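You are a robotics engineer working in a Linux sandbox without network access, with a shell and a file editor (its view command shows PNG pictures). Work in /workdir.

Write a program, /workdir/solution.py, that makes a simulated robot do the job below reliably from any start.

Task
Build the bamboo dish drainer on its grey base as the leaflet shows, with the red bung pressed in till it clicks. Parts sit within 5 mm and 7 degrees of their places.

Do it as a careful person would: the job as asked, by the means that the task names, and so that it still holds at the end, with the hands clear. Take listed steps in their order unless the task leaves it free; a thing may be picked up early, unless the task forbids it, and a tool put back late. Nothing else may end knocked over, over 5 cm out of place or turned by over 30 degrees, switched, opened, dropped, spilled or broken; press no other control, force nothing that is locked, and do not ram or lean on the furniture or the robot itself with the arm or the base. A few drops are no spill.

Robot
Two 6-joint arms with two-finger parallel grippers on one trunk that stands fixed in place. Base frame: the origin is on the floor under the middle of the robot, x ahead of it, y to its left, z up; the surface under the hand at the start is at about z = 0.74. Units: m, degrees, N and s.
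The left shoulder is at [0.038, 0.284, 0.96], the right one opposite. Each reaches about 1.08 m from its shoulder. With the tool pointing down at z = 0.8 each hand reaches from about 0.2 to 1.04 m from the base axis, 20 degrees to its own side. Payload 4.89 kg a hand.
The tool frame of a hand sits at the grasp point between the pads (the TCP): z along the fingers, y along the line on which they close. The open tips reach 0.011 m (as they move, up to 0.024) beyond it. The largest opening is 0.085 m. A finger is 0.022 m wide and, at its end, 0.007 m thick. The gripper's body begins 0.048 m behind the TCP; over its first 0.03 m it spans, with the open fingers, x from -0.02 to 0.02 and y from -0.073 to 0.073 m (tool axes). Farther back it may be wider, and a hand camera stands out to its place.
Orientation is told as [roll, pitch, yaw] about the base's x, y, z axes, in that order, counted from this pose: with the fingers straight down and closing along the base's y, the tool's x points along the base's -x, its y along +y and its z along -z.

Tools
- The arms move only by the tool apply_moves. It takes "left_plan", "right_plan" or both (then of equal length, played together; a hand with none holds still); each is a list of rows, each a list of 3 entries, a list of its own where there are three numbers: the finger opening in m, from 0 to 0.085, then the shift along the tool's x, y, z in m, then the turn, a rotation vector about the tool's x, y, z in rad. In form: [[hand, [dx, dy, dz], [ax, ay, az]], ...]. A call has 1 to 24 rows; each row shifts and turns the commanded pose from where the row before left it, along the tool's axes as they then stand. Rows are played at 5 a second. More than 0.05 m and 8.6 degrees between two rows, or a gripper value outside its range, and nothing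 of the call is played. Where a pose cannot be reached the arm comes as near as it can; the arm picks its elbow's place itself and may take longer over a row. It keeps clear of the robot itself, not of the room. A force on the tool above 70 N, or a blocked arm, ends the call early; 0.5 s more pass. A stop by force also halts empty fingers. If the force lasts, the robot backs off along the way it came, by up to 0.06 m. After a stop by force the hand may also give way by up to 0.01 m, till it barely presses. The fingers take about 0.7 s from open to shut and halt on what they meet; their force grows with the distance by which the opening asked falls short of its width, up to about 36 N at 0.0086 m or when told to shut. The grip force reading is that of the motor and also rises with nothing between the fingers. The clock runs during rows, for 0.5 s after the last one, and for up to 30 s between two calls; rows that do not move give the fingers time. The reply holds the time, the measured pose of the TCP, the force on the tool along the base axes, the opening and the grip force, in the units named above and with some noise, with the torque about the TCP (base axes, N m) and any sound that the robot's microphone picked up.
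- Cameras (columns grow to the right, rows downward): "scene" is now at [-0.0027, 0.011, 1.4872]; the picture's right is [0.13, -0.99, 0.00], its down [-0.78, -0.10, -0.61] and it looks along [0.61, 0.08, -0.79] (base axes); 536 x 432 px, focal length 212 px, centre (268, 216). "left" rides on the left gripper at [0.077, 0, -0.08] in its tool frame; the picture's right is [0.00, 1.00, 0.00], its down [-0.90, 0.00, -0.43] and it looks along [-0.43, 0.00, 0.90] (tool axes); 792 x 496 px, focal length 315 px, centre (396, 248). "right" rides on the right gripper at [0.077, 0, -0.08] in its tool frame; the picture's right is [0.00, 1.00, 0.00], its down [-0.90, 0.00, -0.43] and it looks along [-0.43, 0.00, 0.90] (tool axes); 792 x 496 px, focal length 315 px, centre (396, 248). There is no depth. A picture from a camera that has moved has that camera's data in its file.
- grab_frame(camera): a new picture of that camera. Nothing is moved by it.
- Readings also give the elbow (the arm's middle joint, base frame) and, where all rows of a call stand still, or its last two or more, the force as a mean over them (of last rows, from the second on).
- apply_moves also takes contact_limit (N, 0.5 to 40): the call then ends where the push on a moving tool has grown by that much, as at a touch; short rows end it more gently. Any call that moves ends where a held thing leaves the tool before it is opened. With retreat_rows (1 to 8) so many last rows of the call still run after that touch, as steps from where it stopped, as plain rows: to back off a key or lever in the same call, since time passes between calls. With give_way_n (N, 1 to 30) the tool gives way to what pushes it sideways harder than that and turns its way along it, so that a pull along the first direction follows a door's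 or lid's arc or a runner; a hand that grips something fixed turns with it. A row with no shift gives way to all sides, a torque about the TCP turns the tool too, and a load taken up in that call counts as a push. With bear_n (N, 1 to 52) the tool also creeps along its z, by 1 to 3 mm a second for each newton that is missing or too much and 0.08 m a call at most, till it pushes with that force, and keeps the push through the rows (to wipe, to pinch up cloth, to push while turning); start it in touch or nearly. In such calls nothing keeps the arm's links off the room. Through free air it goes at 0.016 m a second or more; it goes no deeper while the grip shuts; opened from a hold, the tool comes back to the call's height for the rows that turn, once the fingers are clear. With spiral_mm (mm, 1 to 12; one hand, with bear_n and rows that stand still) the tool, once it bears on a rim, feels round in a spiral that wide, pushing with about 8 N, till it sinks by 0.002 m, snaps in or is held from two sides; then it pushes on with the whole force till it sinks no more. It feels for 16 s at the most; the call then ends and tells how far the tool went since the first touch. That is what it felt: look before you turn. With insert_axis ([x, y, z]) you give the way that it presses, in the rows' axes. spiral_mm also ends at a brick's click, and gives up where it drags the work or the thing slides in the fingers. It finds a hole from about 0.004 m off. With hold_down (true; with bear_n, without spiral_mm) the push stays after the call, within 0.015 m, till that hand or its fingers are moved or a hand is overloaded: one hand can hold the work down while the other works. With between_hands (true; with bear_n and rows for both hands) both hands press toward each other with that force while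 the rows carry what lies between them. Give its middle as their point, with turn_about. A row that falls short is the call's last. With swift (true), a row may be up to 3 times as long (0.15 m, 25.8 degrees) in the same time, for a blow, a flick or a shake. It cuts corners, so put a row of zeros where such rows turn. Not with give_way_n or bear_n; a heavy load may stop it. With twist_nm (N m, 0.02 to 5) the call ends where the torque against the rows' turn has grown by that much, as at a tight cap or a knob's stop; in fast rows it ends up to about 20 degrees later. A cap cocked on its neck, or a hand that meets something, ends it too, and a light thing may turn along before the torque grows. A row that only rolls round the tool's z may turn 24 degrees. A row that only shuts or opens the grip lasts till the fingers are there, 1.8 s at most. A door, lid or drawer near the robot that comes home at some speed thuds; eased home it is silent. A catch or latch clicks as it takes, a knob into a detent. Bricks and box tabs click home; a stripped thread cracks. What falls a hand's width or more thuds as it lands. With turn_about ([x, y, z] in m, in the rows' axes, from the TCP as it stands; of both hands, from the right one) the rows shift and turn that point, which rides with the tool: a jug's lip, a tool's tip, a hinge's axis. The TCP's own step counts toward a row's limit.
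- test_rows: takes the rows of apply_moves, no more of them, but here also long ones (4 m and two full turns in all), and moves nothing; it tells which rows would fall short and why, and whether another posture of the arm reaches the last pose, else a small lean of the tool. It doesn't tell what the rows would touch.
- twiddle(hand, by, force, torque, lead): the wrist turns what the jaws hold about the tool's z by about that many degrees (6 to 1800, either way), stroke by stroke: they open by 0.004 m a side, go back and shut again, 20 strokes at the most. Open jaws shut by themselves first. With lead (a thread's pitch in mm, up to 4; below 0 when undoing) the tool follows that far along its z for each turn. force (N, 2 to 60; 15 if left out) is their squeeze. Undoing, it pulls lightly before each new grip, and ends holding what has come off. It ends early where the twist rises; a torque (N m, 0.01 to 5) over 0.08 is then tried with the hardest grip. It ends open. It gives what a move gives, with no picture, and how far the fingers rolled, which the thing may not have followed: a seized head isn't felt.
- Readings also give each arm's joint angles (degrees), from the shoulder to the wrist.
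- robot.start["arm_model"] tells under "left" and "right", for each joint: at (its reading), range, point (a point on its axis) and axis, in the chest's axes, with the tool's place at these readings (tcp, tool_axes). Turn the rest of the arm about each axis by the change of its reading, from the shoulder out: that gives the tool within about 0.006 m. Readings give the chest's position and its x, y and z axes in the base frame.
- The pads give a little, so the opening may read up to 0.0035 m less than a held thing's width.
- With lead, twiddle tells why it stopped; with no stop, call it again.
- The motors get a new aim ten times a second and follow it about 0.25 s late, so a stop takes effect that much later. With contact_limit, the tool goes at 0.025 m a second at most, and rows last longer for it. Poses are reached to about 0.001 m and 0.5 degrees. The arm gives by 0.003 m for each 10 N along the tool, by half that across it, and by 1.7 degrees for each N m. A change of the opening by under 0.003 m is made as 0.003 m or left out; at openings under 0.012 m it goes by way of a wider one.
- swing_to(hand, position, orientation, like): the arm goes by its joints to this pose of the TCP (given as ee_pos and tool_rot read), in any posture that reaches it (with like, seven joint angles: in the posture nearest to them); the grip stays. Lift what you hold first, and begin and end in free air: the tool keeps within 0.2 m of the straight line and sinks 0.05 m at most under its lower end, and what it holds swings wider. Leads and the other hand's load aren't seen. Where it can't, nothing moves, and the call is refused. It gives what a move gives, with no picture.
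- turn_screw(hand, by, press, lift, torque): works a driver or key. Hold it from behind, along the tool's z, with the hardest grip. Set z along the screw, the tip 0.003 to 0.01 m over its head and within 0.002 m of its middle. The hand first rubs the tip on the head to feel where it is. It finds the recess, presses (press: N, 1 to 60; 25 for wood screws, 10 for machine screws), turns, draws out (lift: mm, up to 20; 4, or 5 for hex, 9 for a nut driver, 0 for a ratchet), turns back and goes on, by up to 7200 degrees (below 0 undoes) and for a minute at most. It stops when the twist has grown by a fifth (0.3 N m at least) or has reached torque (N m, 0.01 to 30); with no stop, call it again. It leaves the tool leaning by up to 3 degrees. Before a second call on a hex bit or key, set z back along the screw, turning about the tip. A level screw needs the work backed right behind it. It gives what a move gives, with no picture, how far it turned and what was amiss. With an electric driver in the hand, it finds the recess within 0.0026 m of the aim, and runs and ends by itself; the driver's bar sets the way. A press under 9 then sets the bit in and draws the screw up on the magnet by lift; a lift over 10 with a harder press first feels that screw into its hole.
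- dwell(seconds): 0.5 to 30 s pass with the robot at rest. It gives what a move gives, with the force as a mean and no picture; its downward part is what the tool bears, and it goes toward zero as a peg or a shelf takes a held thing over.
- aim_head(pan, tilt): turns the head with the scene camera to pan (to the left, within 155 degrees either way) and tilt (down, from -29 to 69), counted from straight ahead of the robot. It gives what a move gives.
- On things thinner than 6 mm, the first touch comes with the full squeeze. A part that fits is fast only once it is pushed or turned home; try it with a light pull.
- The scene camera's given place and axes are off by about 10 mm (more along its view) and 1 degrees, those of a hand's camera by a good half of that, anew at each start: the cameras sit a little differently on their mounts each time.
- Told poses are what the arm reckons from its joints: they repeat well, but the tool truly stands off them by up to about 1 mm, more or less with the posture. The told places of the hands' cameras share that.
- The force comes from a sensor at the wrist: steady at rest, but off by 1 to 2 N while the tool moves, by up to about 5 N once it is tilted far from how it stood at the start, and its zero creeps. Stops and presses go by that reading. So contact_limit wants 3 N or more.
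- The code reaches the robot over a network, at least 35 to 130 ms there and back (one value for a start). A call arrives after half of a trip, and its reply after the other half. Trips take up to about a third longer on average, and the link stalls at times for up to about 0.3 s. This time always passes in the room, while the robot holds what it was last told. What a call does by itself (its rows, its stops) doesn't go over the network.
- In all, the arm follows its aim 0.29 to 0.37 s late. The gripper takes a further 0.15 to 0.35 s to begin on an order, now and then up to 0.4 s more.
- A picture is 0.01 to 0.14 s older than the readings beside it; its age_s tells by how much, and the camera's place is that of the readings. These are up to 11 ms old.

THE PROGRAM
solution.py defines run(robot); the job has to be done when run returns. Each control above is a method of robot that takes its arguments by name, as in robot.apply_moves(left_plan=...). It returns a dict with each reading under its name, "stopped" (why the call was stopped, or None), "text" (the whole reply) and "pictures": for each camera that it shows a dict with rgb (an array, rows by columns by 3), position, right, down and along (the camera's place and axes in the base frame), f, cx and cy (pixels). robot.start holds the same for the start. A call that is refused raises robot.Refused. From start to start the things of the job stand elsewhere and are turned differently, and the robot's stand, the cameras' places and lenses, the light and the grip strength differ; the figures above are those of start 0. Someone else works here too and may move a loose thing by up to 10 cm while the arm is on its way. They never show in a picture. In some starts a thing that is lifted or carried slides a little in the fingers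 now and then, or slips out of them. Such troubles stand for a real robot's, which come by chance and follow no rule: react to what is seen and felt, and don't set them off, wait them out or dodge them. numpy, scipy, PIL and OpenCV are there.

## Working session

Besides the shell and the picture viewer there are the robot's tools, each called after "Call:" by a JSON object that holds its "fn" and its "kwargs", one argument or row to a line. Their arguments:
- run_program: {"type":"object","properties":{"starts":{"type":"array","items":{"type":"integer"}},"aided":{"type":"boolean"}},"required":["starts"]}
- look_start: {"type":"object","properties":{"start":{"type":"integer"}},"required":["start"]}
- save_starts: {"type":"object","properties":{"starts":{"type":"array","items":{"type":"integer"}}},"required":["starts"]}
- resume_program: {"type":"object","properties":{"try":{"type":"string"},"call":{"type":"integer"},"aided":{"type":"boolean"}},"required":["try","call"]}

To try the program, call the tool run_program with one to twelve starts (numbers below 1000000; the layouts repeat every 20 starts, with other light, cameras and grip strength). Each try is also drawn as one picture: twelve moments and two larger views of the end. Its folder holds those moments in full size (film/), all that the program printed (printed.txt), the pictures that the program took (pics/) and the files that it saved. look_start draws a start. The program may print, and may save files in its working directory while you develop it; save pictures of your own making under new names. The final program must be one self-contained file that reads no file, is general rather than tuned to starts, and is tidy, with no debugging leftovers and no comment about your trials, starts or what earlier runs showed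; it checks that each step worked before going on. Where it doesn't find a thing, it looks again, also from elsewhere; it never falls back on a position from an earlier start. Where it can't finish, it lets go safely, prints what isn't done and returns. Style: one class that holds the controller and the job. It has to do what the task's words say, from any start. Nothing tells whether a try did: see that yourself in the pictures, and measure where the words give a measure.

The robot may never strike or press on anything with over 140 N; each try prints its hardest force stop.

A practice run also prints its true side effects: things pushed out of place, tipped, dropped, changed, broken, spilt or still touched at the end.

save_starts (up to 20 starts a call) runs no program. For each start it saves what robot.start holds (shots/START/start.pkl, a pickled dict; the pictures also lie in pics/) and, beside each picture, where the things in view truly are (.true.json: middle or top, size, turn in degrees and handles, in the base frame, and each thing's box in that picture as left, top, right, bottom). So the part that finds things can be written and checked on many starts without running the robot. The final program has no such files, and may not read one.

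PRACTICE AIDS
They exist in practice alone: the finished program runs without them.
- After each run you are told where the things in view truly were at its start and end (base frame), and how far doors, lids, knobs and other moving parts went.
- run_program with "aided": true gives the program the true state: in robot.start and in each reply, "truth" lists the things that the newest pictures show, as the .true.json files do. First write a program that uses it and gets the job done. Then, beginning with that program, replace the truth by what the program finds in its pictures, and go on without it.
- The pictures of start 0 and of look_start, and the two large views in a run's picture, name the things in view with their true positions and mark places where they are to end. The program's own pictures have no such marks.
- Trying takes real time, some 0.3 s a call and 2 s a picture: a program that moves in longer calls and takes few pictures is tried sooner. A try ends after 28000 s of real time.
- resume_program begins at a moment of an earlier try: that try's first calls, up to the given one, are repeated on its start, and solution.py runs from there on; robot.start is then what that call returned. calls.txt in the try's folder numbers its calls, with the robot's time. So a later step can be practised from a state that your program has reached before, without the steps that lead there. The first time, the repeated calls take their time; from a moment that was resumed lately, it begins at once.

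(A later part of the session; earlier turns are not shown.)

```bash
cd /workdir && sed -n 620,1200p solution.py
```

```text
        """
        grid = np.mgrid[-0.2:0.2:30j, -0.25:0.25:40j, 0:0:1j].reshape(3, -1).T + (*middle[:2], BENCH_HEIGHT)
        top = self.sample(self.rgb, np.eye(4)[None], grid)[0][self.within(self.project(grid))]
        white = np.median(top[top.min(1) >= np.percentile(top.min(1), 65)], 0) if len(top) else 200
        logs = np.log(self.rgb / white + 0.04)
        red, blue, level = logs[..., 0] - logs[..., 1], logs[..., 2] - logs[..., 1], logs.mean(2)
        green = (red < -0.13) & (blue < -0.04)
        warm = (red - blue > np.clip(0.22 - 0.25 * logs[..., 0], 0.15, 0.35)) & (red > 0.03)
        glare = (self.rgb[..., 0] > 0.975 * np.percentile(self.rgb[..., 0], 99.5)) & ~warm
        dotted = cv2.morphologyEx(level, cv2.MORPH_BLACKHAT, disc(7)) > 0.08
        steel = (~green & ~warm & (dotted | (level < -0.6) | (level > 0.2))).astype(np.uint8)
        inside = self.over_area(bench)
        steel = cv2.morphologyEx(cv2.morphologyEx(steel, cv2.MORPH_CLOSE, disc(13)), cv2.MORPH_OPEN, disc(7)) * inside
        for contour in cv2.findContours(steel, cv2.RETR_EXTERNAL, cv2.CHAIN_APPROX_SIMPLE)[0]:
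            if max(cv2.boundingRect(contour)[2:]) < 160:
                cv2.fillConvexPoly(steel, cv2.convexHull(contour), 1)
        grey = ~green & (cv2.blur(blue - red, (3, 3)) - 0.15 * level > 0.065)
        votes = {"green": 2.0 * green + warm - 1, "grey": 2.0 * grey + (warm & ~grey) - 1, "steel": 2.0 * steel - 1,
                 "dull": 2.0 * (~green & ~warm & (logs[..., 0] < -0.09)) + warm - 1,
                 "red": 2.0 * (red > 0.65) - 1, "wood": 2.0 * (warm & (red <= 0.65)) + glare - 1}
        return {colour: image * inside if colour in ("wood", "steel") else image for colour, image in votes.items()}

    def masked(self, votes, boxes):
        """The votes with none where the hand or one of the boxes shows."""
        image = votes.astype(np.float32)
        for pose, half in self.hand_boxes + boxes:
            corners = carry_points(pose, CORNERS * (half + MM))
            if carry_points(invert(self.camera), corners)[:, 2].min() > 0.01:
                cv2.fillConvexPoly(image, cv2.convexHull(self.project(corners).round().astype(np.int32)), 0)
        return image

    def slopes(self):
        """How brightness and warmth change along the rows and down the columns."""
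        rgb = cv2.GaussianBlur(self.rgb, (0, 0), 1.0)
        level, warmth = rgb.mean(2), rgb[..., 0] - rgb[..., 1:].mean(2)
        scale = cv2.blur(level, (9, 9)) + 40
        return np.dstack([np.gradient(image, axis=axis) / scale for image in (level, warmth) for axis in (1, 0)])

    def find_edges(self, pixels, normals, cue, reach):
        """Looks along each normal for an edge: how far off it lies, and how strong it is."""
        offsets = np.arange(-2 * round(2 * reach + 2), 2 * round(2 * reach + 2) + 1) / 2
        along = normals[:, None, ::-1] * (1, -1)
        grid = (pixels[:, None] + normals[:, None] * offsets[:, None]).astype(np.float32)
        profile = sum(cv2.remap(self.rgb, grid + np.float32(s * along), None, cv2.INTER_LINEAR,
                                borderMode=cv2.BORDER_REPLICATE) for s in (-1, 0, 1)) / 3
        level = profile.mean(2)
        warmth = profile[..., 0] - profile[..., 1:].mean(2)
        scale = level.mean(1, keepdims=True) + 40
        change = np.linalg.norm(profile[:, 2:] - profile[:, :-2], axis=2) / np.sqrt(3) / scale
        brighter, warmer = ((v[:, 2:] - v[:, :-2]) / scale for v in (level, warmth))
        strength = edge_strength(cue[:, None], change, brighter, warmer)
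        peak = (strength[:, 1:-1] >= strength[:, :-2]) & (strength[:, 1:-1] > strength[:, 2:])
        merit = np.sqrt(np.maximum(strength[:, 1:-1], 0)) * peak * np.exp(-0.5 * (offsets[2:-2] / reach) ** 2)
        rows, best = np.arange(len(pixels)), merit.argmax(1)
        before, top, after = (strength[rows, best + k] for k in range(3))
        offset = offsets[best + 2] + np.clip(0.25 * (before - after) / (before - 2 * top + after - 1e-9), -0.3, 0.3)
        return offset, np.where(merit[rows, best] > 0, top, 0)


def edge_strength(cue, change, brighter, warmer):
    return np.where(cue == 2, 0.5 * change + warmer, np.where(cue == 1, brighter, change))


class Sighting:
    """The edges of one shape in one view; the shape's pose is given in the frame of carrier."""

    def __init__(self, shape, pose, view, boxes=(), carrier=np.eye(4)):
        self.view, self.carrier = view, carrier
        place = carrier @ pose
        points, along, side, cue = shape.outline(carry_points(invert(place), view.camera[:3, 3]), place[2, :3])
        world = carry_points(place, points)
        pixels = view.project(world)
        way = view.project(carry_points(place, points + 0.1 * MM * along)) - pixels
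        normals = unit(way)[:, ::-1] * (1, -1)
        toward = view.project(carry_points(place, points + 0.1 * MM * side)) - pixels
        normals *= np.where(dot(normals, toward) < 0, -1, 1)[:, None]
        keep = view.within(pixels, 6) & ~hidden(view.camera[:3, 3], world, boxes)
        self.points, self.normals, self.cue = points[keep], normals[keep], cue[keep]

    def match(self, poses):
        """For each of many poses, the sum of how well the picture shows an edge at some of the points."""
        some = slice(None, None, len(self.points) // 200 + 1)
        if not len(self.points):
            return np.zeros(len(poses))
        slopes = self.view.sample(self.view.slopes, self.carrier @ poses, self.points[some])
        x, y = np.float32(self.normals[some]).T
        brighter, warmer = (slopes[..., k] * x + slopes[..., k + 1] * y for k in (0, 2))
        strength = edge_strength(self.cue[some], np.sqrt(brighter ** 2 + 0.25 * warmer ** 2), brighter, warmer)
        return np.tanh(strength / 0.05).sum(1) * some.step

    def measure(self, pose, reach):
        """Per edge point: its miss in pixels, a weight, and the miss's slopes by shape and camera twist."""
        if not len(self.points):
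            return np.zeros(0), np.zeros(0), np.zeros((0, 6)), np.zeros((0, 6))
        relative = invert(self.view.camera) @ self.carrier @ pose
        local = carry_points(relative, self.points)
        flat = local[:, :2] / local[:, 2:]
        miss, strength = self.view.find_edges(flat * self.view.focal + self.view.centre, self.normals, self.cue, reach)
        slope = np.c_[self.normals, -dot(self.normals, flat)] * self.view.focal / local[:, 2:]
        own = slope @ relative[:3, :3]
        weight = np.clip((strength - 0.008) / 0.04, 0, 1)
        return miss, weight, np.c_[own, np.cross(self.points, own)], -np.c_[slope, np.cross(local, slope)]


def robust(miss, weight, reach):
    """Weights of edge points; neighbours share their errors, so each counts for little."""
    return 0.5 * weight / (1 + (miss / (0.4 * reach)) ** 2)


def fit_pose(shape, pose, looks, spread, expected=None):
    """Moves a shape onto its edges in the looks, each (view, boxes that may hide it, carrier).

    spread tells how far it may be from the expected pose, along and about the carrier's axes.
    Returns the pose, the number of edge points, the share of them that were met, a proof from both,
    and the support: that share among the points that pin the pose down in its least confirmed direction.
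    """
    expected = pose if expected is None else expected
    stiffness = np.diag(1 / np.square(spread))
    for step, reach in enumerate((4, 3, 2, 1.5, 1.5)):
        if step in (0, 2):
            sightings = [Sighting(shape, pose, *look) for look in looks]
        miss, weight, slopes, _ = (np.concatenate(c) for c in zip(*(s.measure(pose, reach) for s in sightings)))
        axes = np.kron(np.eye(2), pose[:3, :3])
        weighted = slopes.T * robust(miss, weight, reach)
        twist = np.linalg.solve(weighted @ slopes + axes.T @ stiffness @ axes,
                                weighted @ miss - axes.T @ stiffness @ pose_offset(pose, expected))
        pose = pose @ twist_pose(twist)
    met = (abs(miss - slopes @ twist) < 1.0) * np.minimum(2 * weight, 1)
    support = eigvalsh(*(slopes.T * w @ slopes + 4 * axes.T @ stiffness @ axes for w in (met, 1))).min()
    return SimpleNamespace(pose=pose, count=len(met), share=met.sum() / max(len(met), 1), proof=(met - 0.6).sum(),
                           support=support, strain=np.square(pose_offset(pose, expected) / spread).sum())


def convincing(shape, fit):
    """Whether a fit shows that the shape is there.

    Wood stands out best, so most is asked of it, and yet more of a rail, which also fits when one hole off.
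    """
    if shape.colour != "wood":
        return fit.share > 0.45
    return fit.share > 0.58 and fit.support > (1.4 - fit.share if shape is RAIL else 0.22)


def look_alikes(shape):
    """The moves after which a shape looks much the same: a bar's rolls, and a rail's shifts by one hole."""
    rolls = [make_pose(turn(k * 90 * DEG * EX)) for k in range(4 if shape in (FOOT, RAIL) else 1)]
    return rolls + [make_pose(pos=sign * (HOLES[0] - HOLES[1]) * MM * EX) for sign in (-1, 1) if shape is RAIL]


def climb(score, pose, spread, count):
    """Tries random poses ever closer around the best so far; returns that pose and its score."""
    for shrink in (1, 0.5, 0.25, 0.1):
        twists = RANDOM.normal(size=(count if shrink == 1 else count // 4, 6)) * spread * shrink
        twists[0] = 0
        poses = nudged(pose, twists)
        scores = score(poses)
        pose = poses[scores.argmax()]
    return pose, scores.max()


def seek_pose(shape, pose, looks, spread, count=2000):
    """Like fit_pose, for a shape that may be many pixels off."""
    sightings = [Sighting(shape, pose, *look) for look in looks]
    start = climb(lambda poses: sum(s.match(poses) for s in sightings), pose, spread, count)[0]
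    return max((fit_pose(shape, p, looks, spread, pose) for p in (pose, start)), key=lambda fit: fit.share)


def guess_poses(shape, ballots, region, count):
    """The likeliest resting poses of a shape over the points region, from (view, votes) pairs."""

    def likeness(poses, points):
        votes = np.array([view.sample(image, poses, points) for view, image in ballots])
        seen = abs(votes).sum(0)
        return (np.maximum(1.5 * votes.sum(0) - 0.5 * seen, -seen) / np.maximum(seen, min(2, len(ballots)))).mean(1)

    guesses = []
    for rest in shape.rests:
        inner, outer = shape.probes(rest)

        def score(poses):
            return likeness(poses, inner) - 0.5 * likeness(poses, outer)

        centres = region + shape.on_ground(rest)[:3, 3]
        core = inner @ rest.T
        core[:, :2] *= 0.8 * min(core[:, :2].std(0)) / max(core[:, :2].std(0))
        merit = likeness(make_pose(pos=centres), core[:20])
        centres = centres[np.argsort(-merit)[:min(700, (merit > 0.2).sum())]]
        yaws = [0.0] if shape.is_round and abs(rest[2, 2]) > 0.99 else np.arange(0, np.pi, 10 * DEG)
        if not len(centres):
            continue
        poses = make_pose(turn(np.outer(yaws, EZ))[:, None] @ rest, centres).reshape(-1, 4, 4)
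        scores = score(poses)
        for _ in range(count):
            if scores.max() < 0.3:
                break
            best = poses[scores.argmax()]
            guesses.append(climb(score, best, freedom(shape) * (4, 4, 2, 10, 10, 70) * MM, 600))
            alike = abs(poses[:, :3, :3] - best[:3, :3]).max((1, 2)) < 0.4
            apart = abs((poses[:, :3, 3] - best[:3, 3]) @ best[:3, :3]) / (0.4 * (shape.high - shape.low) + 0.004)
            scores[alike & (apart.max(1) < 1)] = -np.inf
    return sorted(guesses, key=lambda guess: -guess[1])


def guess_tray(views, bench, region):
    """The likeliest poses of the tray: first by its tint, then by its darkness, which also shows on a glaring bench."""
    colours = [(view, view.colours(region.mean(0), bench)) for view in views]
    ballots = ([(view, view.masked(votes[colour], [])) for view, votes in colours] for colour in ("grey", "dull"))
    return [guess for ballot in ballots for guess in guess_poses(TRAY, ballot, region, 2)]


def calibrate(views, tray):
    """Tunes the views' camera mount in place, on the finger pads and the tray; returns the tray's pose."""
    mount, spread = views[0].mount, np.r_[0.02, 0.02, 0.003, 0.001, 0.001, 0.1, [0.005] * 3, [0.01] * 3]
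    moved = np.zeros(len(spread))
    for reach in (6, 5, 4, 3, 2, 1.5, 3, 2, 1.5, 1.2):
        normal, pull = np.diag(spread ** -2), -moved * spread ** -2
        for view in views:
            for shape, pose, look in ((TRAY, tray, (view, view.hand_boxes)),
                                      (PadShape(view.gap), np.eye(4), (view, (), view.tool))):
                miss, weight, by_shape, by_camera = Sighting(shape, pose, *look).measure(pose, reach)
                slopes = np.c_[by_shape * (shape is TRAY), by_camera]
                weighted = slopes.T * robust(miss, weight, reach)
                normal, pull = normal + weighted @ slopes, pull + weighted @ miss
        step = np.linalg.solve(normal, pull)
        moved, tray, mount[:] = moved + step, tray @ twist_pose(step[:6]), mount @ twist_pose(step[6:])
    return tray


# ---------------------------------------------------------------- the job

LOOKOUTS = ((-0.04, 0.38), (-0.04, -0.37), (-0.03, 0), (0.04, -0.3), (-0.12, -0.45), (-0.1, 0.45))
MOST_TRIES = 16

# Moving: the rows of one call, how near counts as having reached an aim, and how much of the rest is reckoned in.
MOST_ROWS = 24
REACHED = np.repeat([3.5 * MM, 1.5 * DEG], 3)
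TRUST = np.repeat([0.3, 0.12], 3)

# Measuring: how far a thing may be off, along and about x, y and z, on the bench and in the fingers.
SETTLED = np.array([1.5 * MM, 1.5 * MM, 0.4 * MM, 0.3 * DEG, 0.3 * DEG, 1 * DEG])
NUDGED = np.array([5 * MM, 5 * MM, 1.5 * MM, 1 * DEG, 1 * DEG, 3 * DEG])
GRIPPED = np.array([1 * MM, 0.3 * MM, 1 * MM, 0.3 * DEG, 1 * DEG, 0.3 * DEG])
SWUNG = np.array([4 * MM, 0.3 * MM, 7 * MM, 0.3 * DEG, 5 * DEG, 0.3 * DEG])
SLIDES = np.arange(-7, 9) * 1.5 * MM

# Planning: the gaps between a part and the open fingers, and the way over which a part is dragged.
MARGINS = (7 * MM, 4 * MM, 2.5 * MM)
STROKE = np.linspace(0, 0.02, 5)

# Setting in: how far above and below its reckoned seat a part may come to bear, the heights to measure
# from, the offsets to try, and how likely a try at one offset finds a hole at another.
HOME, LEEWAY = 2.2 * MM, 7 * MM
HOVERS = (0.022, 0.045, 0.014, 0.03, 0.022, 0.045, 0.014, 0.03)
OFFSETS = np.mgrid[-3:3:25j, -3:3:25j, 0:1].reshape(3, -1).T * MM
CATCH = np.exp(-np.square(OFFSETS - OFFSETS[:, None]).sum(2) / (0.9 * MM) ** 2)


class Mishap(Exception):
    """A step did not work; the text tells what was noticed."""


class NoWay(Mishap):
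    """The hand can't get to its aim, and hasn't set out."""


class Thing:
    def __init__(self, shape, pose):
        self.shape, self.pose = shape, pose

    @property
    def centre(self):
        return self.pose[:3, 3]
< truncated lines 274-296 >
....openings = dict.fromkeys(HANDS, FULL_OPEN)
        self.told = {hand: invert(self.tool(hand)) @ camera_pose(robot.start["pictures"][hand]) for hand in HANDS}
        self.mounts = {hand: mount.copy() for hand, mount in self.told.items()}
        self.hand, self.parked = "left", set()
        self.tray, self.bench, self.things, self.held = None, None, [], None
        self.leads, self.setbacks, self.shunned = [], 0, collections.defaultdict(list)

    # ------------------------------------------------------------ moving

    def tool(self, hand=None):
        """The measured pose of a hand."""
        hand = hand or self.hand
        rot = Rotation.from_euler("xyz", self.readings[hand + "_tool_rot"], degrees=True).as_matrix()
        return self.corrections[hand] @ make_pose(rot @ TOOL_DOWN, self.readings[hand + "_ee_pos"])

    @property
    def aim(self):
        return self.aims[self.hand]

    @property
    def gap(self):
        return self.readings[self.hand + "_finger_gap"]

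    @property
    def force(self):
        return np.array(self.readings[self.hand + "_force"])

    @property
    def clicked(self):
        return "snap" in str(self.readings.get("heard"))

    def rows(self, path):
        """The robot's argument for taking the working hand along the poses of a path."""
        steps = [invert(before) @ after for before, after in zip(path, path[1:])]
        opening = float(self.openings[self.hand])
        return {self.hand + "_plan": [[opening, s[:3, 3].tolist(), turn_vector(s[:3, :3]).tolist()] for s in steps]}

    def move(self, poses, rest=0, step=0.045, **options):
        """Takes the tool through the poses in straight lines; returns why it didn't get there, if so.

        Rows count from the commanded pose, which is reckoned along and drawn gently to the readings.
        """
        path = [self.aim]
        for pose in poses:
            start, offset = path[-1], pose_offset(pose, path[-1])
            count = int(max(np.linalg.norm(offset[:3]) / step, np.linalg.norm(offset[3:]) / 0.14)) + 1
            path += [nudged(start, offset * share) for share in np.arange(1, count + 1) / count]
        path += [path[-1]] * rest
        self.parked.discard(self.hand)
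        for first in range(0, len(path) - 1, MOST_ROWS):
            self.readings = self.robot.apply_moves(**self.rows(path[first:first + MOST_ROWS + 1]), **options)
            if self.readings["stopped"]:
                break
        stopped, tool, aim = self.readings["stopped"], self.tool(), path[-1]
        if stopped:
            way = unit(aim[:3, 3] - path[-2][:3, 3])
            aim = shifted(aim, way * (way @ (tool - aim)[:3, 3]))
        error = pose_offset(tool, aim)
        reached = (abs(error) < REACHED).all()
        pressing = "contact_limit" in options and not stopped
        self.aims[self.hand] = nudged(aim, TRUST * error) if reached else aim if pressing else tool
        if self.held and self.gap < self.held.grip.width - 0.005:
            name, self.held = self.held.shape.name, None
            self.leads.append(tool[:3, 3])
            raise Mishap(f"the {name} has left the fingers")
        leaning = next((reading for reading in self.readings if "leant on" in reading), None)
        if leaning and options.get("contact_limit"):
            raise Mishap(leaning)
        return stopped or leaning or (None if reached else "the arm has fallen short of its aim")

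    def glide(self, poses, **options):
        """A move that nothing should stop."""
        stopped = self.move(poses, **options)
        if stopped:
            self.leads.append(self.tool()[:3, 3])
            self.shunned[self.hand].append(poses[-1])
            raise Mishap(stopped)

    def set_opening(self, opening):
        self.openings[self.hand] = min(opening, FULL_OPEN)
        self.move([], rest=1)

    def obstacles(self, hand, but=None):
        """Points on all that a hand must keep off."""
        points = np.vstack([carry_points(self.bench, FENCE), parked_arm(OTHER[hand]),
                            *(thing.points() for thing in self.things if thing is not but)])
        return points[points[:, 2] > self.tray.centre[2] + 2 * MM]

    def level(self, points):
        """The height of the bench, or of what lies flat on it, under each point."""
        return self.bench[2, 3] + sum(FLAT[t.shape] * t.bears(points) for t in self.things if t.shape in FLAT)

    def arm_room(self, balls, points=None):
        """How far the arm is from the wall, the bench and the points."""
        _, aside, height = np.moveaxis(balls - self.bench[:3, 3], -1, 0)
        room = np.minimum(ARM_LIMIT - aside, height - BALL_RADII).min(-1)
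        if points is None:
            return room
        high = points[points[:, 2] > balls[:, 2].min() - 0.1]
        return np.min(np.linalg.norm(high - balls[:, None], axis=2) - BALL_RADII[:, None], initial=room)

    def hand_room(self, tool, hull, points):
        """How far the hand is from the points and from what is under it."""
        corners = carry_points(tool, hull.corners)
        return min(hull.room(tool, points), (corners[:, 2] - self.level(corners)).min())

    def room(self, hand, tool, hull, points):
        return min(self.hand_room(tool, hull, points), self.arm_room(arm_posture(hand, tool).balls, points))

    def hull(self, opening):
        """The hand on its way to an opening, with what it holds."""
        boxes = hand_boxes(self.gap) + hand_boxes(max(opening, self.gap))
        return Hull(boxes + self.load(np.eye(4)))

    def load(self, tool):
        """Boxes around the held thing."""
        return self.held.shape.boxes(tool @ self.held.pose) if self.held else []

    def route(self, target):
        """The lowest way across from above the hand to above the target that leaves room, or the roomiest."""
        hull, points = self.hull(self.openings[self.hand]), self.obstacles(self.hand)
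        across, options = sweep(self.hand, self.aim, target), []
        for tool in across[1:-1]:
            tool[1, 3] += 1.3 * min(self.arm_room(arm_posture(self.hand, tool).balls) - 0.01, 0)
        for height in np.arange(across[:, 2, 3].min(), self.bench[2, 3] + 0.42, 0.015):
            across[:, 2, 3] = np.maximum(across[:, 2, 3], height)
            postures = arm_posture(self.hand, across)
            room = min(self.hand_room(tool, hull, points) for tool in across)
            if room > 2 * MM and (postures.span < 0.812).all():
                arm = min(self.arm_room(balls, points) for balls in postures.balls)
                options.append((room + min(arm - 0.006, 0) / 2 - height / 50, across.copy()))
                if room > 0.9 * AMPLE_ROOM and arm > 0.006:
                    break
        if not options:
            raise NoWay("there is no free way for the hand")
        return max(options, key=lambda option: option[0])[1]

    def way_to(self, target):
        """The poses up, across and down to the target."""
        across = self.route(target)
        up = [across[0]] * 2 if across[0][2, 3] > self.aim[2, 3] + MM else []
        down = [across[-1], target] if across[-1][2, 3] > target[2, 3] + MM else []
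        return [*up, *across[1:], *down]

    def travel(self, target):
        """Goes to the target and comes to rest, if the robot says that the arm can go that way."""
        way = self.way_to(target)
        some = way[::-1][::len(way) // MOST_ROWS + 1][::-1]
        if "fall short" in self.robot.test_rows(**self.rows([self.aim, *some]))["text"]:
            self.shunned[self.hand].append(target)
            raise NoWay("the arm can't go that way")
        self.glide(way, rest=2)

    def park(self):
        """Takes the hand to its parking place; straight up and back while nothing is known of the bench."""
        if self.hand not in self.parked:
            target = make_pose(TOOL_DOWN, PARKED[self.hand])
            self.glide(self.way_to(target) if self.things else sweep(self.hand, self.aim, target), rest=2)
            self.parked.add(self.hand)

    def use(self, hand):
        """Makes this the working hand, with the other one out of its way."""
        self.hand = OTHER[hand]
        self.park()
        self.hand = hand

    def hands_for(self, point):
        """Both hands, the one on that side of the tray first."""
        return HANDS if point[1] > self.tray.centre[1] + 0.1 else HANDS[::-1]

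    # ------------------------------------------------------------ looking

    def look(self):
        """A picture by the working hand, which is at rest in free air."""
        picture = self.robot.grab_frame(camera=self.hand)["pictures"][self.hand]
        tool = self.corrections[self.hand] @ camera_pose(picture) @ invert(self.told[self.hand])
        return View(picture, self.mounts[self.hand], tool, self.gap)

    def look_around(self, middle, distance, openings=(FULL_OPEN,) * 3):
        """Pictures of a point from up to three sides."""
        mount, points, views = self.mounts[self.hand], self.obstacles(self.hand), []
        sight = mount[:3, :3] @ unit(np.array([0, -0.19, 1]))
        bearing = arm_posture(self.hand, make_pose(TOOL_DOWN, middle)).bearing
        bearing += min(self.setbacks, 2) * RANDOM.uniform(-15, 15) * DEG
        for side, opening in zip((-1, 0, 1), (0, 0, 0) if self.held else openings):
            for swing, slant in ((70, 20), (55, 30), (40, 40), (70, 5), (35, 20), (35, 0)):
                rot = turn((bearing + side * swing * DEG) * EZ) @ TOOL_DOWN
                rot = rot @ turn((np.arctan2(-sight[0], sight[2]) - slant * DEG) * EY)
                tool = make_pose(rot, middle - rot @ (distance * sight + mount[:3, 3]))
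                room = self.room(self.hand, tool, self.hull(opening), points)
                if arm_posture(self.hand, tool).possible and room > 0.018:
                    self.openings[self.hand] = opening
                    with contextlib.suppress(NoWay):
                        self.travel(tool)
                        views.append(self.look())
                        break
        return views

    def looks(self, views, but=None):
        """The views, each with the boxes that may hide a thing in it."""
        others = [b for t in self.things if t is not but for b in t.shape.boxes(t.pose)]
        return [(view, view.hand_boxes + others + self.load(view.tool)) for view in views]

    def patch(self, middle, radius):
        """A grid of points around middle, on the bench or on what lies flat on it."""
        grid = np.mgrid[AREA_X[0]:AREA_X[1] + 0.03:0.005, AREA_Y[0]:AREA_Y[1]:0.005, 0:1].reshape(3, -1).T
        grid = carry_points(self.bench, grid)
        grid = grid[np.linalg.norm((grid - middle)[:, :2], axis=1) < radius]
        grid[:, 2] = self.level(grid)
        return grid

    def find_tray(self):
        """Finds the tray roughly with the head's camera, turning the head if need be."""
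        region = np.mgrid[0.3:0.95:0.01, -0.4:0.5:0.01, 0:1].reshape(3, -1).T + BENCH_HEIGHT * EZ
        ahead = make_pose(pos=(0.6, 0, BENCH_HEIGHT))
        self.things = []
        for hand in HANDS:
            self.use(hand)
        for pan in (None, 0, 15, -15):
            if pan is not None:
                self.readings = self.robot.aim_head(pan=pan, tilt=50)
            picture = self.robot.grab_frame(camera="scene")["pictures"]["scene"]
            for pose, score in guess_tray([View(picture, camera_pose(picture))], ahead, region):
                if score > 0.8:
                    self.bench = make_pose(turn(wrap(2 * heading(pose)) / 2 * EZ), (*pose[:2, 3], BENCH_HEIGHT))
                    self.tray = Thing(TRAY, self.bench)
                    self.things = [self.tray]
                    return
        raise Mishap("the base is nowhere to be seen")

    def seek_tray(self, views, looks):
        """The best fit of the tray in the looks, either way round, from its last pose or where the views show grey."""
        region = self.patch(self.tray.centre, 0.15) * (1, 1, 0) + self.bench[2, 3] * EZ
        starts = [self.tray.pose] + [pose for pose, _ in guess_tray(views, self.bench, region)]
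        spread = np.array([0.01, 0.01, MM, 0.001, 0.001, 0.03])
        fits = [seek_pose(TRAY, start @ twin, looks, spread, 6000) for start in starts for twin in TRAY.twins]
        return max(fits, key=lambda fit: fit.share)

    def calibrate_camera(self, hand):
        """Finds how a camera sits on its hand; returns the tray's pose as that arm reckons it."""
        self.use(hand)
        mount = self.mounts[hand] = self.told[hand].copy()
        views = self.look_around(self.tray.centre, 0.29, (FULL_OPEN, 0.05, 0.025))
        if len(views) < 2:
            raise Mishap("the hand can't look at the base from two sides")
        pads = seek_pose(PadShape(views[0].gap), np.eye(4), [(views[0], (), views[0].tool)],
                         np.repeat([8 * MM, 0.3 * DEG], 3), 20000)
        mount[:] = invert(pads.pose) @ mount
        looks = self.looks(views, self.tray)
        pose = calibrate(views, self.seek_tray(views, looks[1:2]).pose)
        if min(fit_pose(TRAY, pose, [look], SETTLED).share for look in looks) < 0.65 - 0.05 * self.setbacks:
            raise Mishap("the pictures of the base don't agree")
        return pose

    def calibrate_arms(self):
        """Calibrates both cameras, and corrects the left arm's reckoning to agree with the right one's."""
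        self.bench = self.tray.pose = self.calibrate_camera("right")
        pose = self.calibrate_camera("left")
        if (abs(pose_offset(pose, self.bench)) > 2 * REACHED).any():
            raise Mishap("the two hands don't see the base in the same place")
        for poses in (self.corrections, self.aims):
            poses["left"] = self.bench @ invert(pose) @ poses["left"]

    def at_rest(self, thing):
        """Its pose, put right in height and tilt if it plainly stands on its seat or on level ground."""
        pose, shape = thing.pose, thing.shape
        up = np.sign(pose[2, 2]) * pose[:3, 2]
        if shape in FLAT or angle_between(up, EZ) > 3 * DEG:
            return pose
        if self.tray.bears(thing.centre):
            height = self.tray.centre[2] + next(place for place in PLACES if place.shape is shape).pose[2, 3]
        else:
            height = self.level(thing.centre) - shape.low[2]
        if abs(height - pose[2, 3]) > 3.5 * MM:
            return pose
        return make_pose(turn_between(up, EZ) @ pose[:3, :3], (*pose[:2, 3], height))

    def is_fast(self, thing):
        """Whether it is a seated part that can't have come loose: the bung, or one that others hold down."""
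        if thing not in map(self.occupant, PLACES):
            return False
        raised = invert(shifted(thing.pose, 5 * MM * EZ))
        return thing.shape is BUNG or any(thing.shape.contains(carry_points(raised, rider.points()), -MM).any()
                                          for rider in self.things if rider is not thing)

    def review(self, views, things):
```

```bash
cd /workdir && sed -n 1200,1520p solution.py
```

```text
    def review(self, views, things):
        """Measures the things anew. Where one isn't found that is a lead, and a loose one is forgotten.

        A seated peg has wood behind it, so less of its outline is asked for.
        """
        for thing in filter(lambda thing: thing in self.things, things):
            shape, looks, loose = thing.shape, self.looks(views, thing), not self.is_fast(thing)
            fit = fit_pose(shape, thing.pose, looks, SETTLED * freedom(shape), self.at_rest(thing))
            if fit.count < 40:
                continue
            if loose and (fit.share < 0.65 or fit.support < 0.3):
                wider = seek_pose(shape, thing.pose, looks, NUDGED * freedom(shape))
                fit = wider if wider.share > fit.share + 0.12 and wider.strain < 9 else fit
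            if convincing(shape, fit):
                self.relocate(thing, fit.pose)
            elif shape is PEG and fit.share > 0.42 and thing in map(self.occupant, PLACES):
                continue
            elif thing is not self.tray or fit.count >= 150 and fit.share < 0.3:
                self.leads.append(thing.centre)
                if loose and thing is not self.tray:
                    self.things = [other for other in self.things if other not in self.riders(thing)]

    def things_near(self, point, radius):
        return [t for t in self.things if np.linalg.norm((t.points() - point)[:, :2], axis=1).min() < radius]

    def riders(self, thing):
        """A thing with all that it bears."""
        return [t for t in self.things if t is thing or thing.bears(t.centre) and t.shape not in FLAT]

    def relocate(self, thing, pose):
        """Gives a thing a new pose; what is on the tray goes with the tray."""
        change = pose @ invert(thing.pose)
        for rider in self.riders(thing) if thing is self.tray else [thing]:
            rider.pose = change @ rider.pose

    def missing(self, shape):
        return STOCK[shape] - sum(thing.shape is shape for thing in self.things + [self.held] if thing)

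    def survey(self, middle, distance=0.45):
        """Looks the bench over around middle, and adds what it finds there to the known things.

        After a miss the colours of one view are left out, as they may be spoilt or hidden there.
        """
        middle = np.r_[middle[:2], self.tray.centre[2]]
        self.use(self.hand if self.held else self.hands_for(middle)[0])
        views = self.look_around(middle, distance)
        if not views:
            raise NoWay("the hand finds no place to look from")
        colours = [(view, view.colours(middle, self.bench)) for view in views]
        self.follow_tray(views)
        near = self.things_near(middle, 0.45 * distance)
        self.review(views, [thing for thing in near if thing is not self.tray or thing.bears(middle)])
        self.discover_seated(views)
        for shapes in ((RACK, MAT), (RAIL, FOOT), (POST, PEG), (CUP, BUNG)):
            misses = 0
            while misses < 2:
                some = [colours[k] for k in RANDOM.permutation(len(views))[:max(len(views) - misses, 2)]]
                misses += not self.discover(shapes, views, some, middle, 0.65 * distance)

    def follow_tray(self, views):
        """Finds the tray anew if the views don't show it where it was."""
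        fit = fit_pose(TRAY, self.tray.pose, self.looks(views, self.tray), SETTLED * freedom(TRAY))
        if fit.count >= 300 and fit.share < 0.5:
            found = self.seek_tray(views, [(view, view.hand_boxes) for view in views])
            if found.share > max(0.4, fit.share + 0.1):
                self.relocate(self.tray, TRAY.aligned(found.pose, self.tray.pose))

    def discover_seated(self, views):
        """Adds the unknown parts that the views show to sit in their places, the upper ones first."""
        for place in reversed(self.open_places()):
            if self.missing(place.shape):
                fit = fit_pose(place.shape, self.tray.pose @ place.pose, self.looks(views), SETTLED)
                if fit.proof > 35 and convincing(place.shape, fit) and self.is_possible(Thing(place.shape, fit.pose)):
                    self.things.append(Thing(place.shape, fit.pose))

    def discover(self, shapes, views, colours, middle, radius):
        """Adds the things of these shapes that the views show and that aren't known yet; tells whether any."""
        known = [b for t in self.things if t.shape not in FLAT for b in t.shape.boxes(t.pose)]
        looks, fits, count, wanted = self.looks(views), [], len(self.things), sum(map(self.missing, shapes))
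        region = self.patch(middle, radius)
        for shape in filter(self.missing, shapes):
            ballots = [(view, view.masked(votes[shape.colour], known + self.load(view.tool)))
                       for view, votes in colours]
            guesses = [pose for pose, _ in guess_poses(MAT if shape is RACK else shape, ballots, region, wanted + 3)]
            for pose in guesses + self.racked(shape, middle, radius):
                for half_turn in range(1 if shape is PEG or shape.is_round and abs(pose[2, 2]) > 0.95 else 2):
                    start = make_pose(turn(half_turn * np.pi * EZ) @ pose[:3, :3], pose[:3, 3])
                    fits.append((shape, seek_pose(shape, start, looks, NUDGED * freedom(shape), 1000)))
        for shape, fit in sorted(fits, key=lambda f: f[1].strain - f[1].proof):
            if self.missing(shape) and fit.share > 0.45 and self.is_possible(Thing(shape, fit.pose)):
                looks, spread = self.looks(views), NUDGED * freedom(shape) * (1, 1, 2, 2, 2, 1)
                for _ in range(2 if shape is RAIL else 1):
                    rivals = [seek_pose(shape, fit.pose @ move, looks, spread, 6000) for move in look_alikes(shape)]
                    fit = max(fit, *rivals, key=lambda f: f.proof)
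                if fit.proof > 35 and self.is_possible(Thing(shape, fit.pose)):
                    self.things.append(Thing(shape, self.at_rest(Thing(shape, fit.pose))))
        return len(self.things) > count

    def racked(self, shape, middle, radius):
        """The poses of a peg or post in those holes of the rack, near middle, that aren't known to be taken."""
        racks = [thing for thing in self.things if thing.shape is RACK and shape in (PEG, POST)]
        poses = [rack.pose @ make_pose(pos=(x * MM, y * MM, FLAT[RACK] - shape.low[2]))
                 for rack, x, y in itertools.product(racks, RACK_XS, RACK_YS)]
        return [pose for pose in poses
                if np.linalg.norm(pose[:2, 3] - middle[:2]) < radius and self.is_possible(Thing(shape, pose))]

    def is_possible(self, thing):
        """Whether a thing could be there: not in the bench or in another thing, nor a stick that stands on air.

        The last tells pegs from posts, whose wood ends at another height.
        """
        points = thing.points()
        lowest = points[:, 2].min()
        standing = thing.shape in (PEG, POST) and abs(thing.pose[2, 2]) > 0.97 and not self.tray.bears(thing.centre)
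        afloat = abs(lowest - self.level(thing.centre)) > 5 * MM * (1 + self.setbacks)
        if standing and afloat and not self.missing(RACK):
            return False
        return lowest > self.bench[2, 3] - 3.5 * MM and all(
            other.shape.contains(carry_points(invert(other.pose), points), 1.5 * MM).mean() < 0.25
            for other in self.things if (other.shape in FLAT) == (thing.shape in FLAT))

    def find_everything(self):
        """Surveys where something was amiss, and then the whole bench, till nothing is missing.

        A hand that holds something only surveys the tray.
        """
        leads, self.leads = [self.tray.centre] if self.held else self.leads[-3:], []
        for k, lead in enumerate(leads):
            if all(np.linalg.norm((lead - later)[:2]) > 0.15 for later in leads[k + 1:]):
                self.attempt(self.survey, lead, 0.36)
        for x, y in LOOKOUTS:
            if not self.held and any(self.missing(shape) for shape in STOCK):
                self.attempt(self.survey, carry_points(self.bench, (x, y, 0)))
        self.leads = []

    # ------------------------------------------------------------ planning

    def occupant(self, place):
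        """The thing that sits in a place, if any."""
        for thing in self.things:
            if thing.shape is place.shape:
                offset = pose_offset(thing.pose, thing.shape.aligned(self.tray.pose @ place.pose, thing.pose))
                rise = abs(offset[2]) + abs(thing.pose[2, 0]) * thing.shape.high[0]
                if np.linalg.norm(offset[:3]) < 4.5 * MM and rise < 3 * MM and np.linalg.norm(offset[3:]) < 6 * DEG:
                    return thing
        return None

    def seat(self, place):
        """Where a part has to go to fit the notches or the hole that take it, as they stand now."""
        pose = self.tray.pose @ place.pose
        if place.shape not in JOINTS:
            return pose
        carrier, joints = JOINTS[place.shape]
        carriers = [self.occupant(other) for other in PLACES if other.shape is carrier]
        if not all(carriers):
            raise Mishap(f"a {carrier.name} is out of its place")
        points = np.vstack([carry_points(thing.pose, joints) for thing in carriers])
        points[:, 2] = pose[2, 3]
        across = abs((points - pose[:3, 3]) @ pose[:3, :3]) * (place.shape is not RAIL, 1, 0)
        points = points[across.max(1) < 0.012]
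        way = unit(points[-1] - points[0]) if len(points) > 1 else pose[:3, 0]
        return make_pose(turn_between(pose[:3, 0], way * np.sign(way @ pose[:3, 0])) @ pose[:3, :3], points.mean(0))

    def stances(self, hand, poses, options):
        """For each grip of a thing in each pose: the tool's pose, and how awkward that is for the arm.

        The cost is infinite where the arm can't take that pose or rise from it.
        """
        tools = np.reshape(poses, (-1, 4, 4)) @ np.array([grip.tool for grip in options])[:, None]
        costs = np.full(tools.shape[:2], np.inf)
        for grip, row, cost in zip(options, tools, costs):
            lean = angle_between(row[:, :3, 2], -EZ)
            lowest = (row[:, 2, :3] @ hand_hull(grip.width).corners.T).min(1) + row[:, 2, 3]
            keep = (lean < 68 * DEG) & (lowest > self.bench[2, 3] + MM)
            here, above = arm_posture(hand, row[keep]), arm_posture(hand, shifted(row[keep], 0.12 * EZ))
            room = self.arm_room(here.balls)
            strain = ((lean[keep] / (28 * DEG)) ** 2 + (here.roll / (130 * DEG)) ** 4
                      + np.maximum(above.span - 0.76, 0) / 0.02 + np.maximum(0.025 - room, 0) / 0.006)
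            cost[keep] = np.where(here.possible & above.possible & (room > 0.006), strain, np.inf)
        for pose in self.shunned[hand]:
            costs += 10 * (abs(tools - pose)[..., :2, :] < (0.4, 0.4, 0.4, 0.04)).all((2, 3))
        return tools, costs + self.setbacks * RANDOM.random(costs.shape)

    def crowding(self, hand, tool, width, points):
        """What it costs to stand so near other things, and the best opening there."""
        shut = self.hand_room(tool, hand_hull(width), points)
        best = np.inf, FULL_OPEN
        if shut < MM or self.arm_room(arm_posture(hand, tool).balls, points) < 0.006:
            return best
        for rank, margin in enumerate(MARGINS):
            opening = round(width + 2 * margin, 4)
            room = min(shut, self.hand_room(tool, hand_hull(opening), points))
            if room > MM and 0.7 * rank < best[0]:
                best = min(best, (0.7 * rank + 4 * max(1 - room / 0.007, 0) ** 2, opening))
        return best

    def plan(self, hand, thing, goals, options, goal_costs=0):
        """The easiest of the grips in options for bringing a thing to one of the goal poses, or None.

        Stances are checked for room only once they are the easiest ones left.
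        """
        if thing.shape.is_round and thing is not self.held:
            thing.pose = thing.pose @ make_pose(turn(np.arctan2(thing.pose[2, 1], thing.pose[2, 0]) * EZ))
        starts = [thing.pose] if thing is self.held else thing.pose @ thing.shape.twins
        if thing is not self.held:
            options = list(itertools.compress(options, self.stances(hand, starts, options)[1].min(1) < np.inf))
        if not options:
            return None
        points = self.obstacles(hand, thing)
        tools, costs = zip(*(self.stances(hand, poses, options) for poses in (starts, goals)))
        costs[0][:] = 0 if thing is self.held else costs[0] + [[grip.cost] for grip in options]
        costs[1][:] += goal_costs
        totals, openings, best = costs[0].min(1) + costs[1].min(1), {}, SimpleNamespace(cost=np.inf)
        while totals.min() < best.cost - len(openings) / 500 and len(openings) < 6000:
            row = totals.argmin()
            columns = [cost[row].argmin() for cost in costs]
            for end, column in enumerate(columns):
                if (end, row, column) not in openings and (end or thing is not self.held):
                    cost, openings[end, row, column] = self.crowding(
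                        hand, tools[end][row, column], options[row].width, points)
                    costs[end][row, column] += cost
                    if cost == np.inf:
                        break
            totals[row] = costs[0][row].min() + costs[1][row].min()
            cost = costs[0][row, columns[0]] + costs[1][row, columns[1]]
            if cost < best.cost:
                best = SimpleNamespace(
                    cost=cost, hand=hand, thing=thing, grip=options[row], twin=thing.shape.twins[columns[0]],
                    goal=goals[columns[1]], choice=columns[1], place=None,
                    openings=[openings.get((end, row, columns[end])) for end in (0, 1)])
        return best if best.cost < np.inf else None

    def easiest(self, things, goals, options, goal_costs=0):
        """The first plan for one of the things that is easy, or else the easiest, or None."""
        plans = []
        for thing in things:
            for hand in [self.hand] if self.held else self.hands_for(thing.centre):
                plan = self.plan(hand, thing, goals, options, goal_costs)
                if plan:
                    plan.cost += hand != self.hand
                    plans.append(plan)
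                    if plan.cost < 2.5:
                        return plan
        return min(plans, key=lambda plan: plan.cost, default=None)

    def clearings(self, thing, rest):
        """Spots well away from all else where a thing could rest so, as poses on the ground, and their costs.

        The tray is only for the part that is due next. A rail can also be laid across the feet,
        with its notches beside them, which leaves room for a finger under it.
        """
        shape, (x, y) = thing.shape, np.mgrid[AREA_X[0]:AREA_X[1]:42j, AREA_Y[0]:AREA_Y[1]:120j]
        grid = carry_points(self.bench, np.dstack([x, y, 0 * x]))
        spots = grid[1:-1, 1:-1].reshape(-1, 3)
        spots[:, 2] = self.level(spots)
        if not any(place.shape is shape for place in self.open_places()[:1]):
            spots = spots[~self.tray.bears(spots)]
        edges = [carry_points(t.pose, t.shape.edges[0]) if t.shape in FLAT else t.points()
                 for t in self.things if t is not thing]
        tree = cKDTree(np.vstack(edges + [grid[0], grid[-1], grid[:, 0], grid[:, -1]])[:, :2])
        footprint = np.linspace(shape.low, shape.high, 9) * (EZ if shape.is_round else EX) @ rest.T
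        aside = spots[:, 1] - self.tray.centre[1]
        found = []
        for rot in COMPASS:
            room = tree.query((spots[:, None] + footprint @ rot.T)[..., :2])[0].min(1) - shape.high[1]
            cost = np.maximum(0.045 - room, 0) / 0.012 + 2 * abs(aside) + np.where(room < 0.008, np.inf, 0)
            for zone in (aside < -0.2, abs(aside) <= 0.2, aside > 0.2):
                spot = np.flatnonzero(zone)[cost[zone].argmin()]
                found.append((make_pose(rot, spots[spot]), cost[spot]))
        if shape is RAIL and all(self.occupant(place) for place in PLACES if place.shape is FOOT):
            found += [(pose, 2) for pose in self.tray.pose @ ACROSS_FEET @ RAIL.twins]
        return map(np.array, zip(*found))

    def outlook(self, shape, poses):
        """How awkward it will be to set a part in from each of these poses."""
        place = next(place for place in self.open_places() + PLACES if place.shape is shape)
        options, best = firm_grips(shape), 20 * (1 + angle_between(poses[:, :3, 2], EZ))
        for hand in HANDS:
            taking = self.stances(hand, poses[:, None] @ shape.twins, options)[1].reshape(len(options), len(poses), -1)
            setting = self.stances(hand, self.tray.pose @ place.pose @ shape.twins, options)[1]
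            best = np.minimum(best, (taking.min(2).T + setting.min(1) + [grip.cost for grip in options]).min(1))
        return best

    def plan_staging(self, thing, options):
        """A plan that puts a thing down so that it is as easy as can be to set in from there, or None."""
        shape, found = thing.shape, []
        for rest in shape.rests:
            standing = abs(rest[2, 2]) > 0.9
            grounds, costs = self.clearings(thing, rest)
            resting = grounds @ shape.on_ground(rest)
            costs = costs + self.outlook(shape, resting) + 3 * (standing and shape in (PEG, POST))
            for (tilt, drop), flip in itertools.product(slacks(shape, standing), (0, np.pi)):
                pose = shifted(shape.on_ground(turn(tilt * DEG * shape.tipping_axis) @ rest), drop * MM * EZ)
                found.append((grounds @ pose @ make_pose(turn(flip * EZ)),
                              costs + (abs(tilt) / 12 + drop / 4) ** 2, resting, np.full(len(costs), drop)))
        goals, costs, resting, drops = (np.concatenate(column) for column in zip(*found))
        plan = self.easiest([thing], goals, options, costs)
        if plan:
            plan.resting, plan.touches = resting[plan.choice], drops[plan.choice] == 0
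        return plan

    def loose_things(self):
        """The parts that aren't in a place, nearest first."""
        seated = [self.occupant(place) for place in PLACES]
        return sorted((t for t in self.things if t.shape not in FLAT and t not in seated), key=lambda t: t.centre[0])

    def candidates(self, shape):
        """The parts to choose from; any that lie about on the tray have to go first."""
        loose = [thing for thing in self.loose_things() if thing.shape is shape]
        if not loose:
            raise Mishap(f"no {shape.name} is to be found")
        return [thing for thing in loose if self.tray.bears(thing.centre)] or loose

    def plan_making_room(self, thing):
        """A plan that puts aside a loose part that keeps the hand from a thing, or None."""
        others = [other for other in self.loose_things() if other is not thing]
        emptied = copy.copy(self)
        emptied.things = [known for known in self.things if known not in others]
        plan = emptied.plan_staging(thing, grips(thing.shape))
        if not plan:
            return None
```

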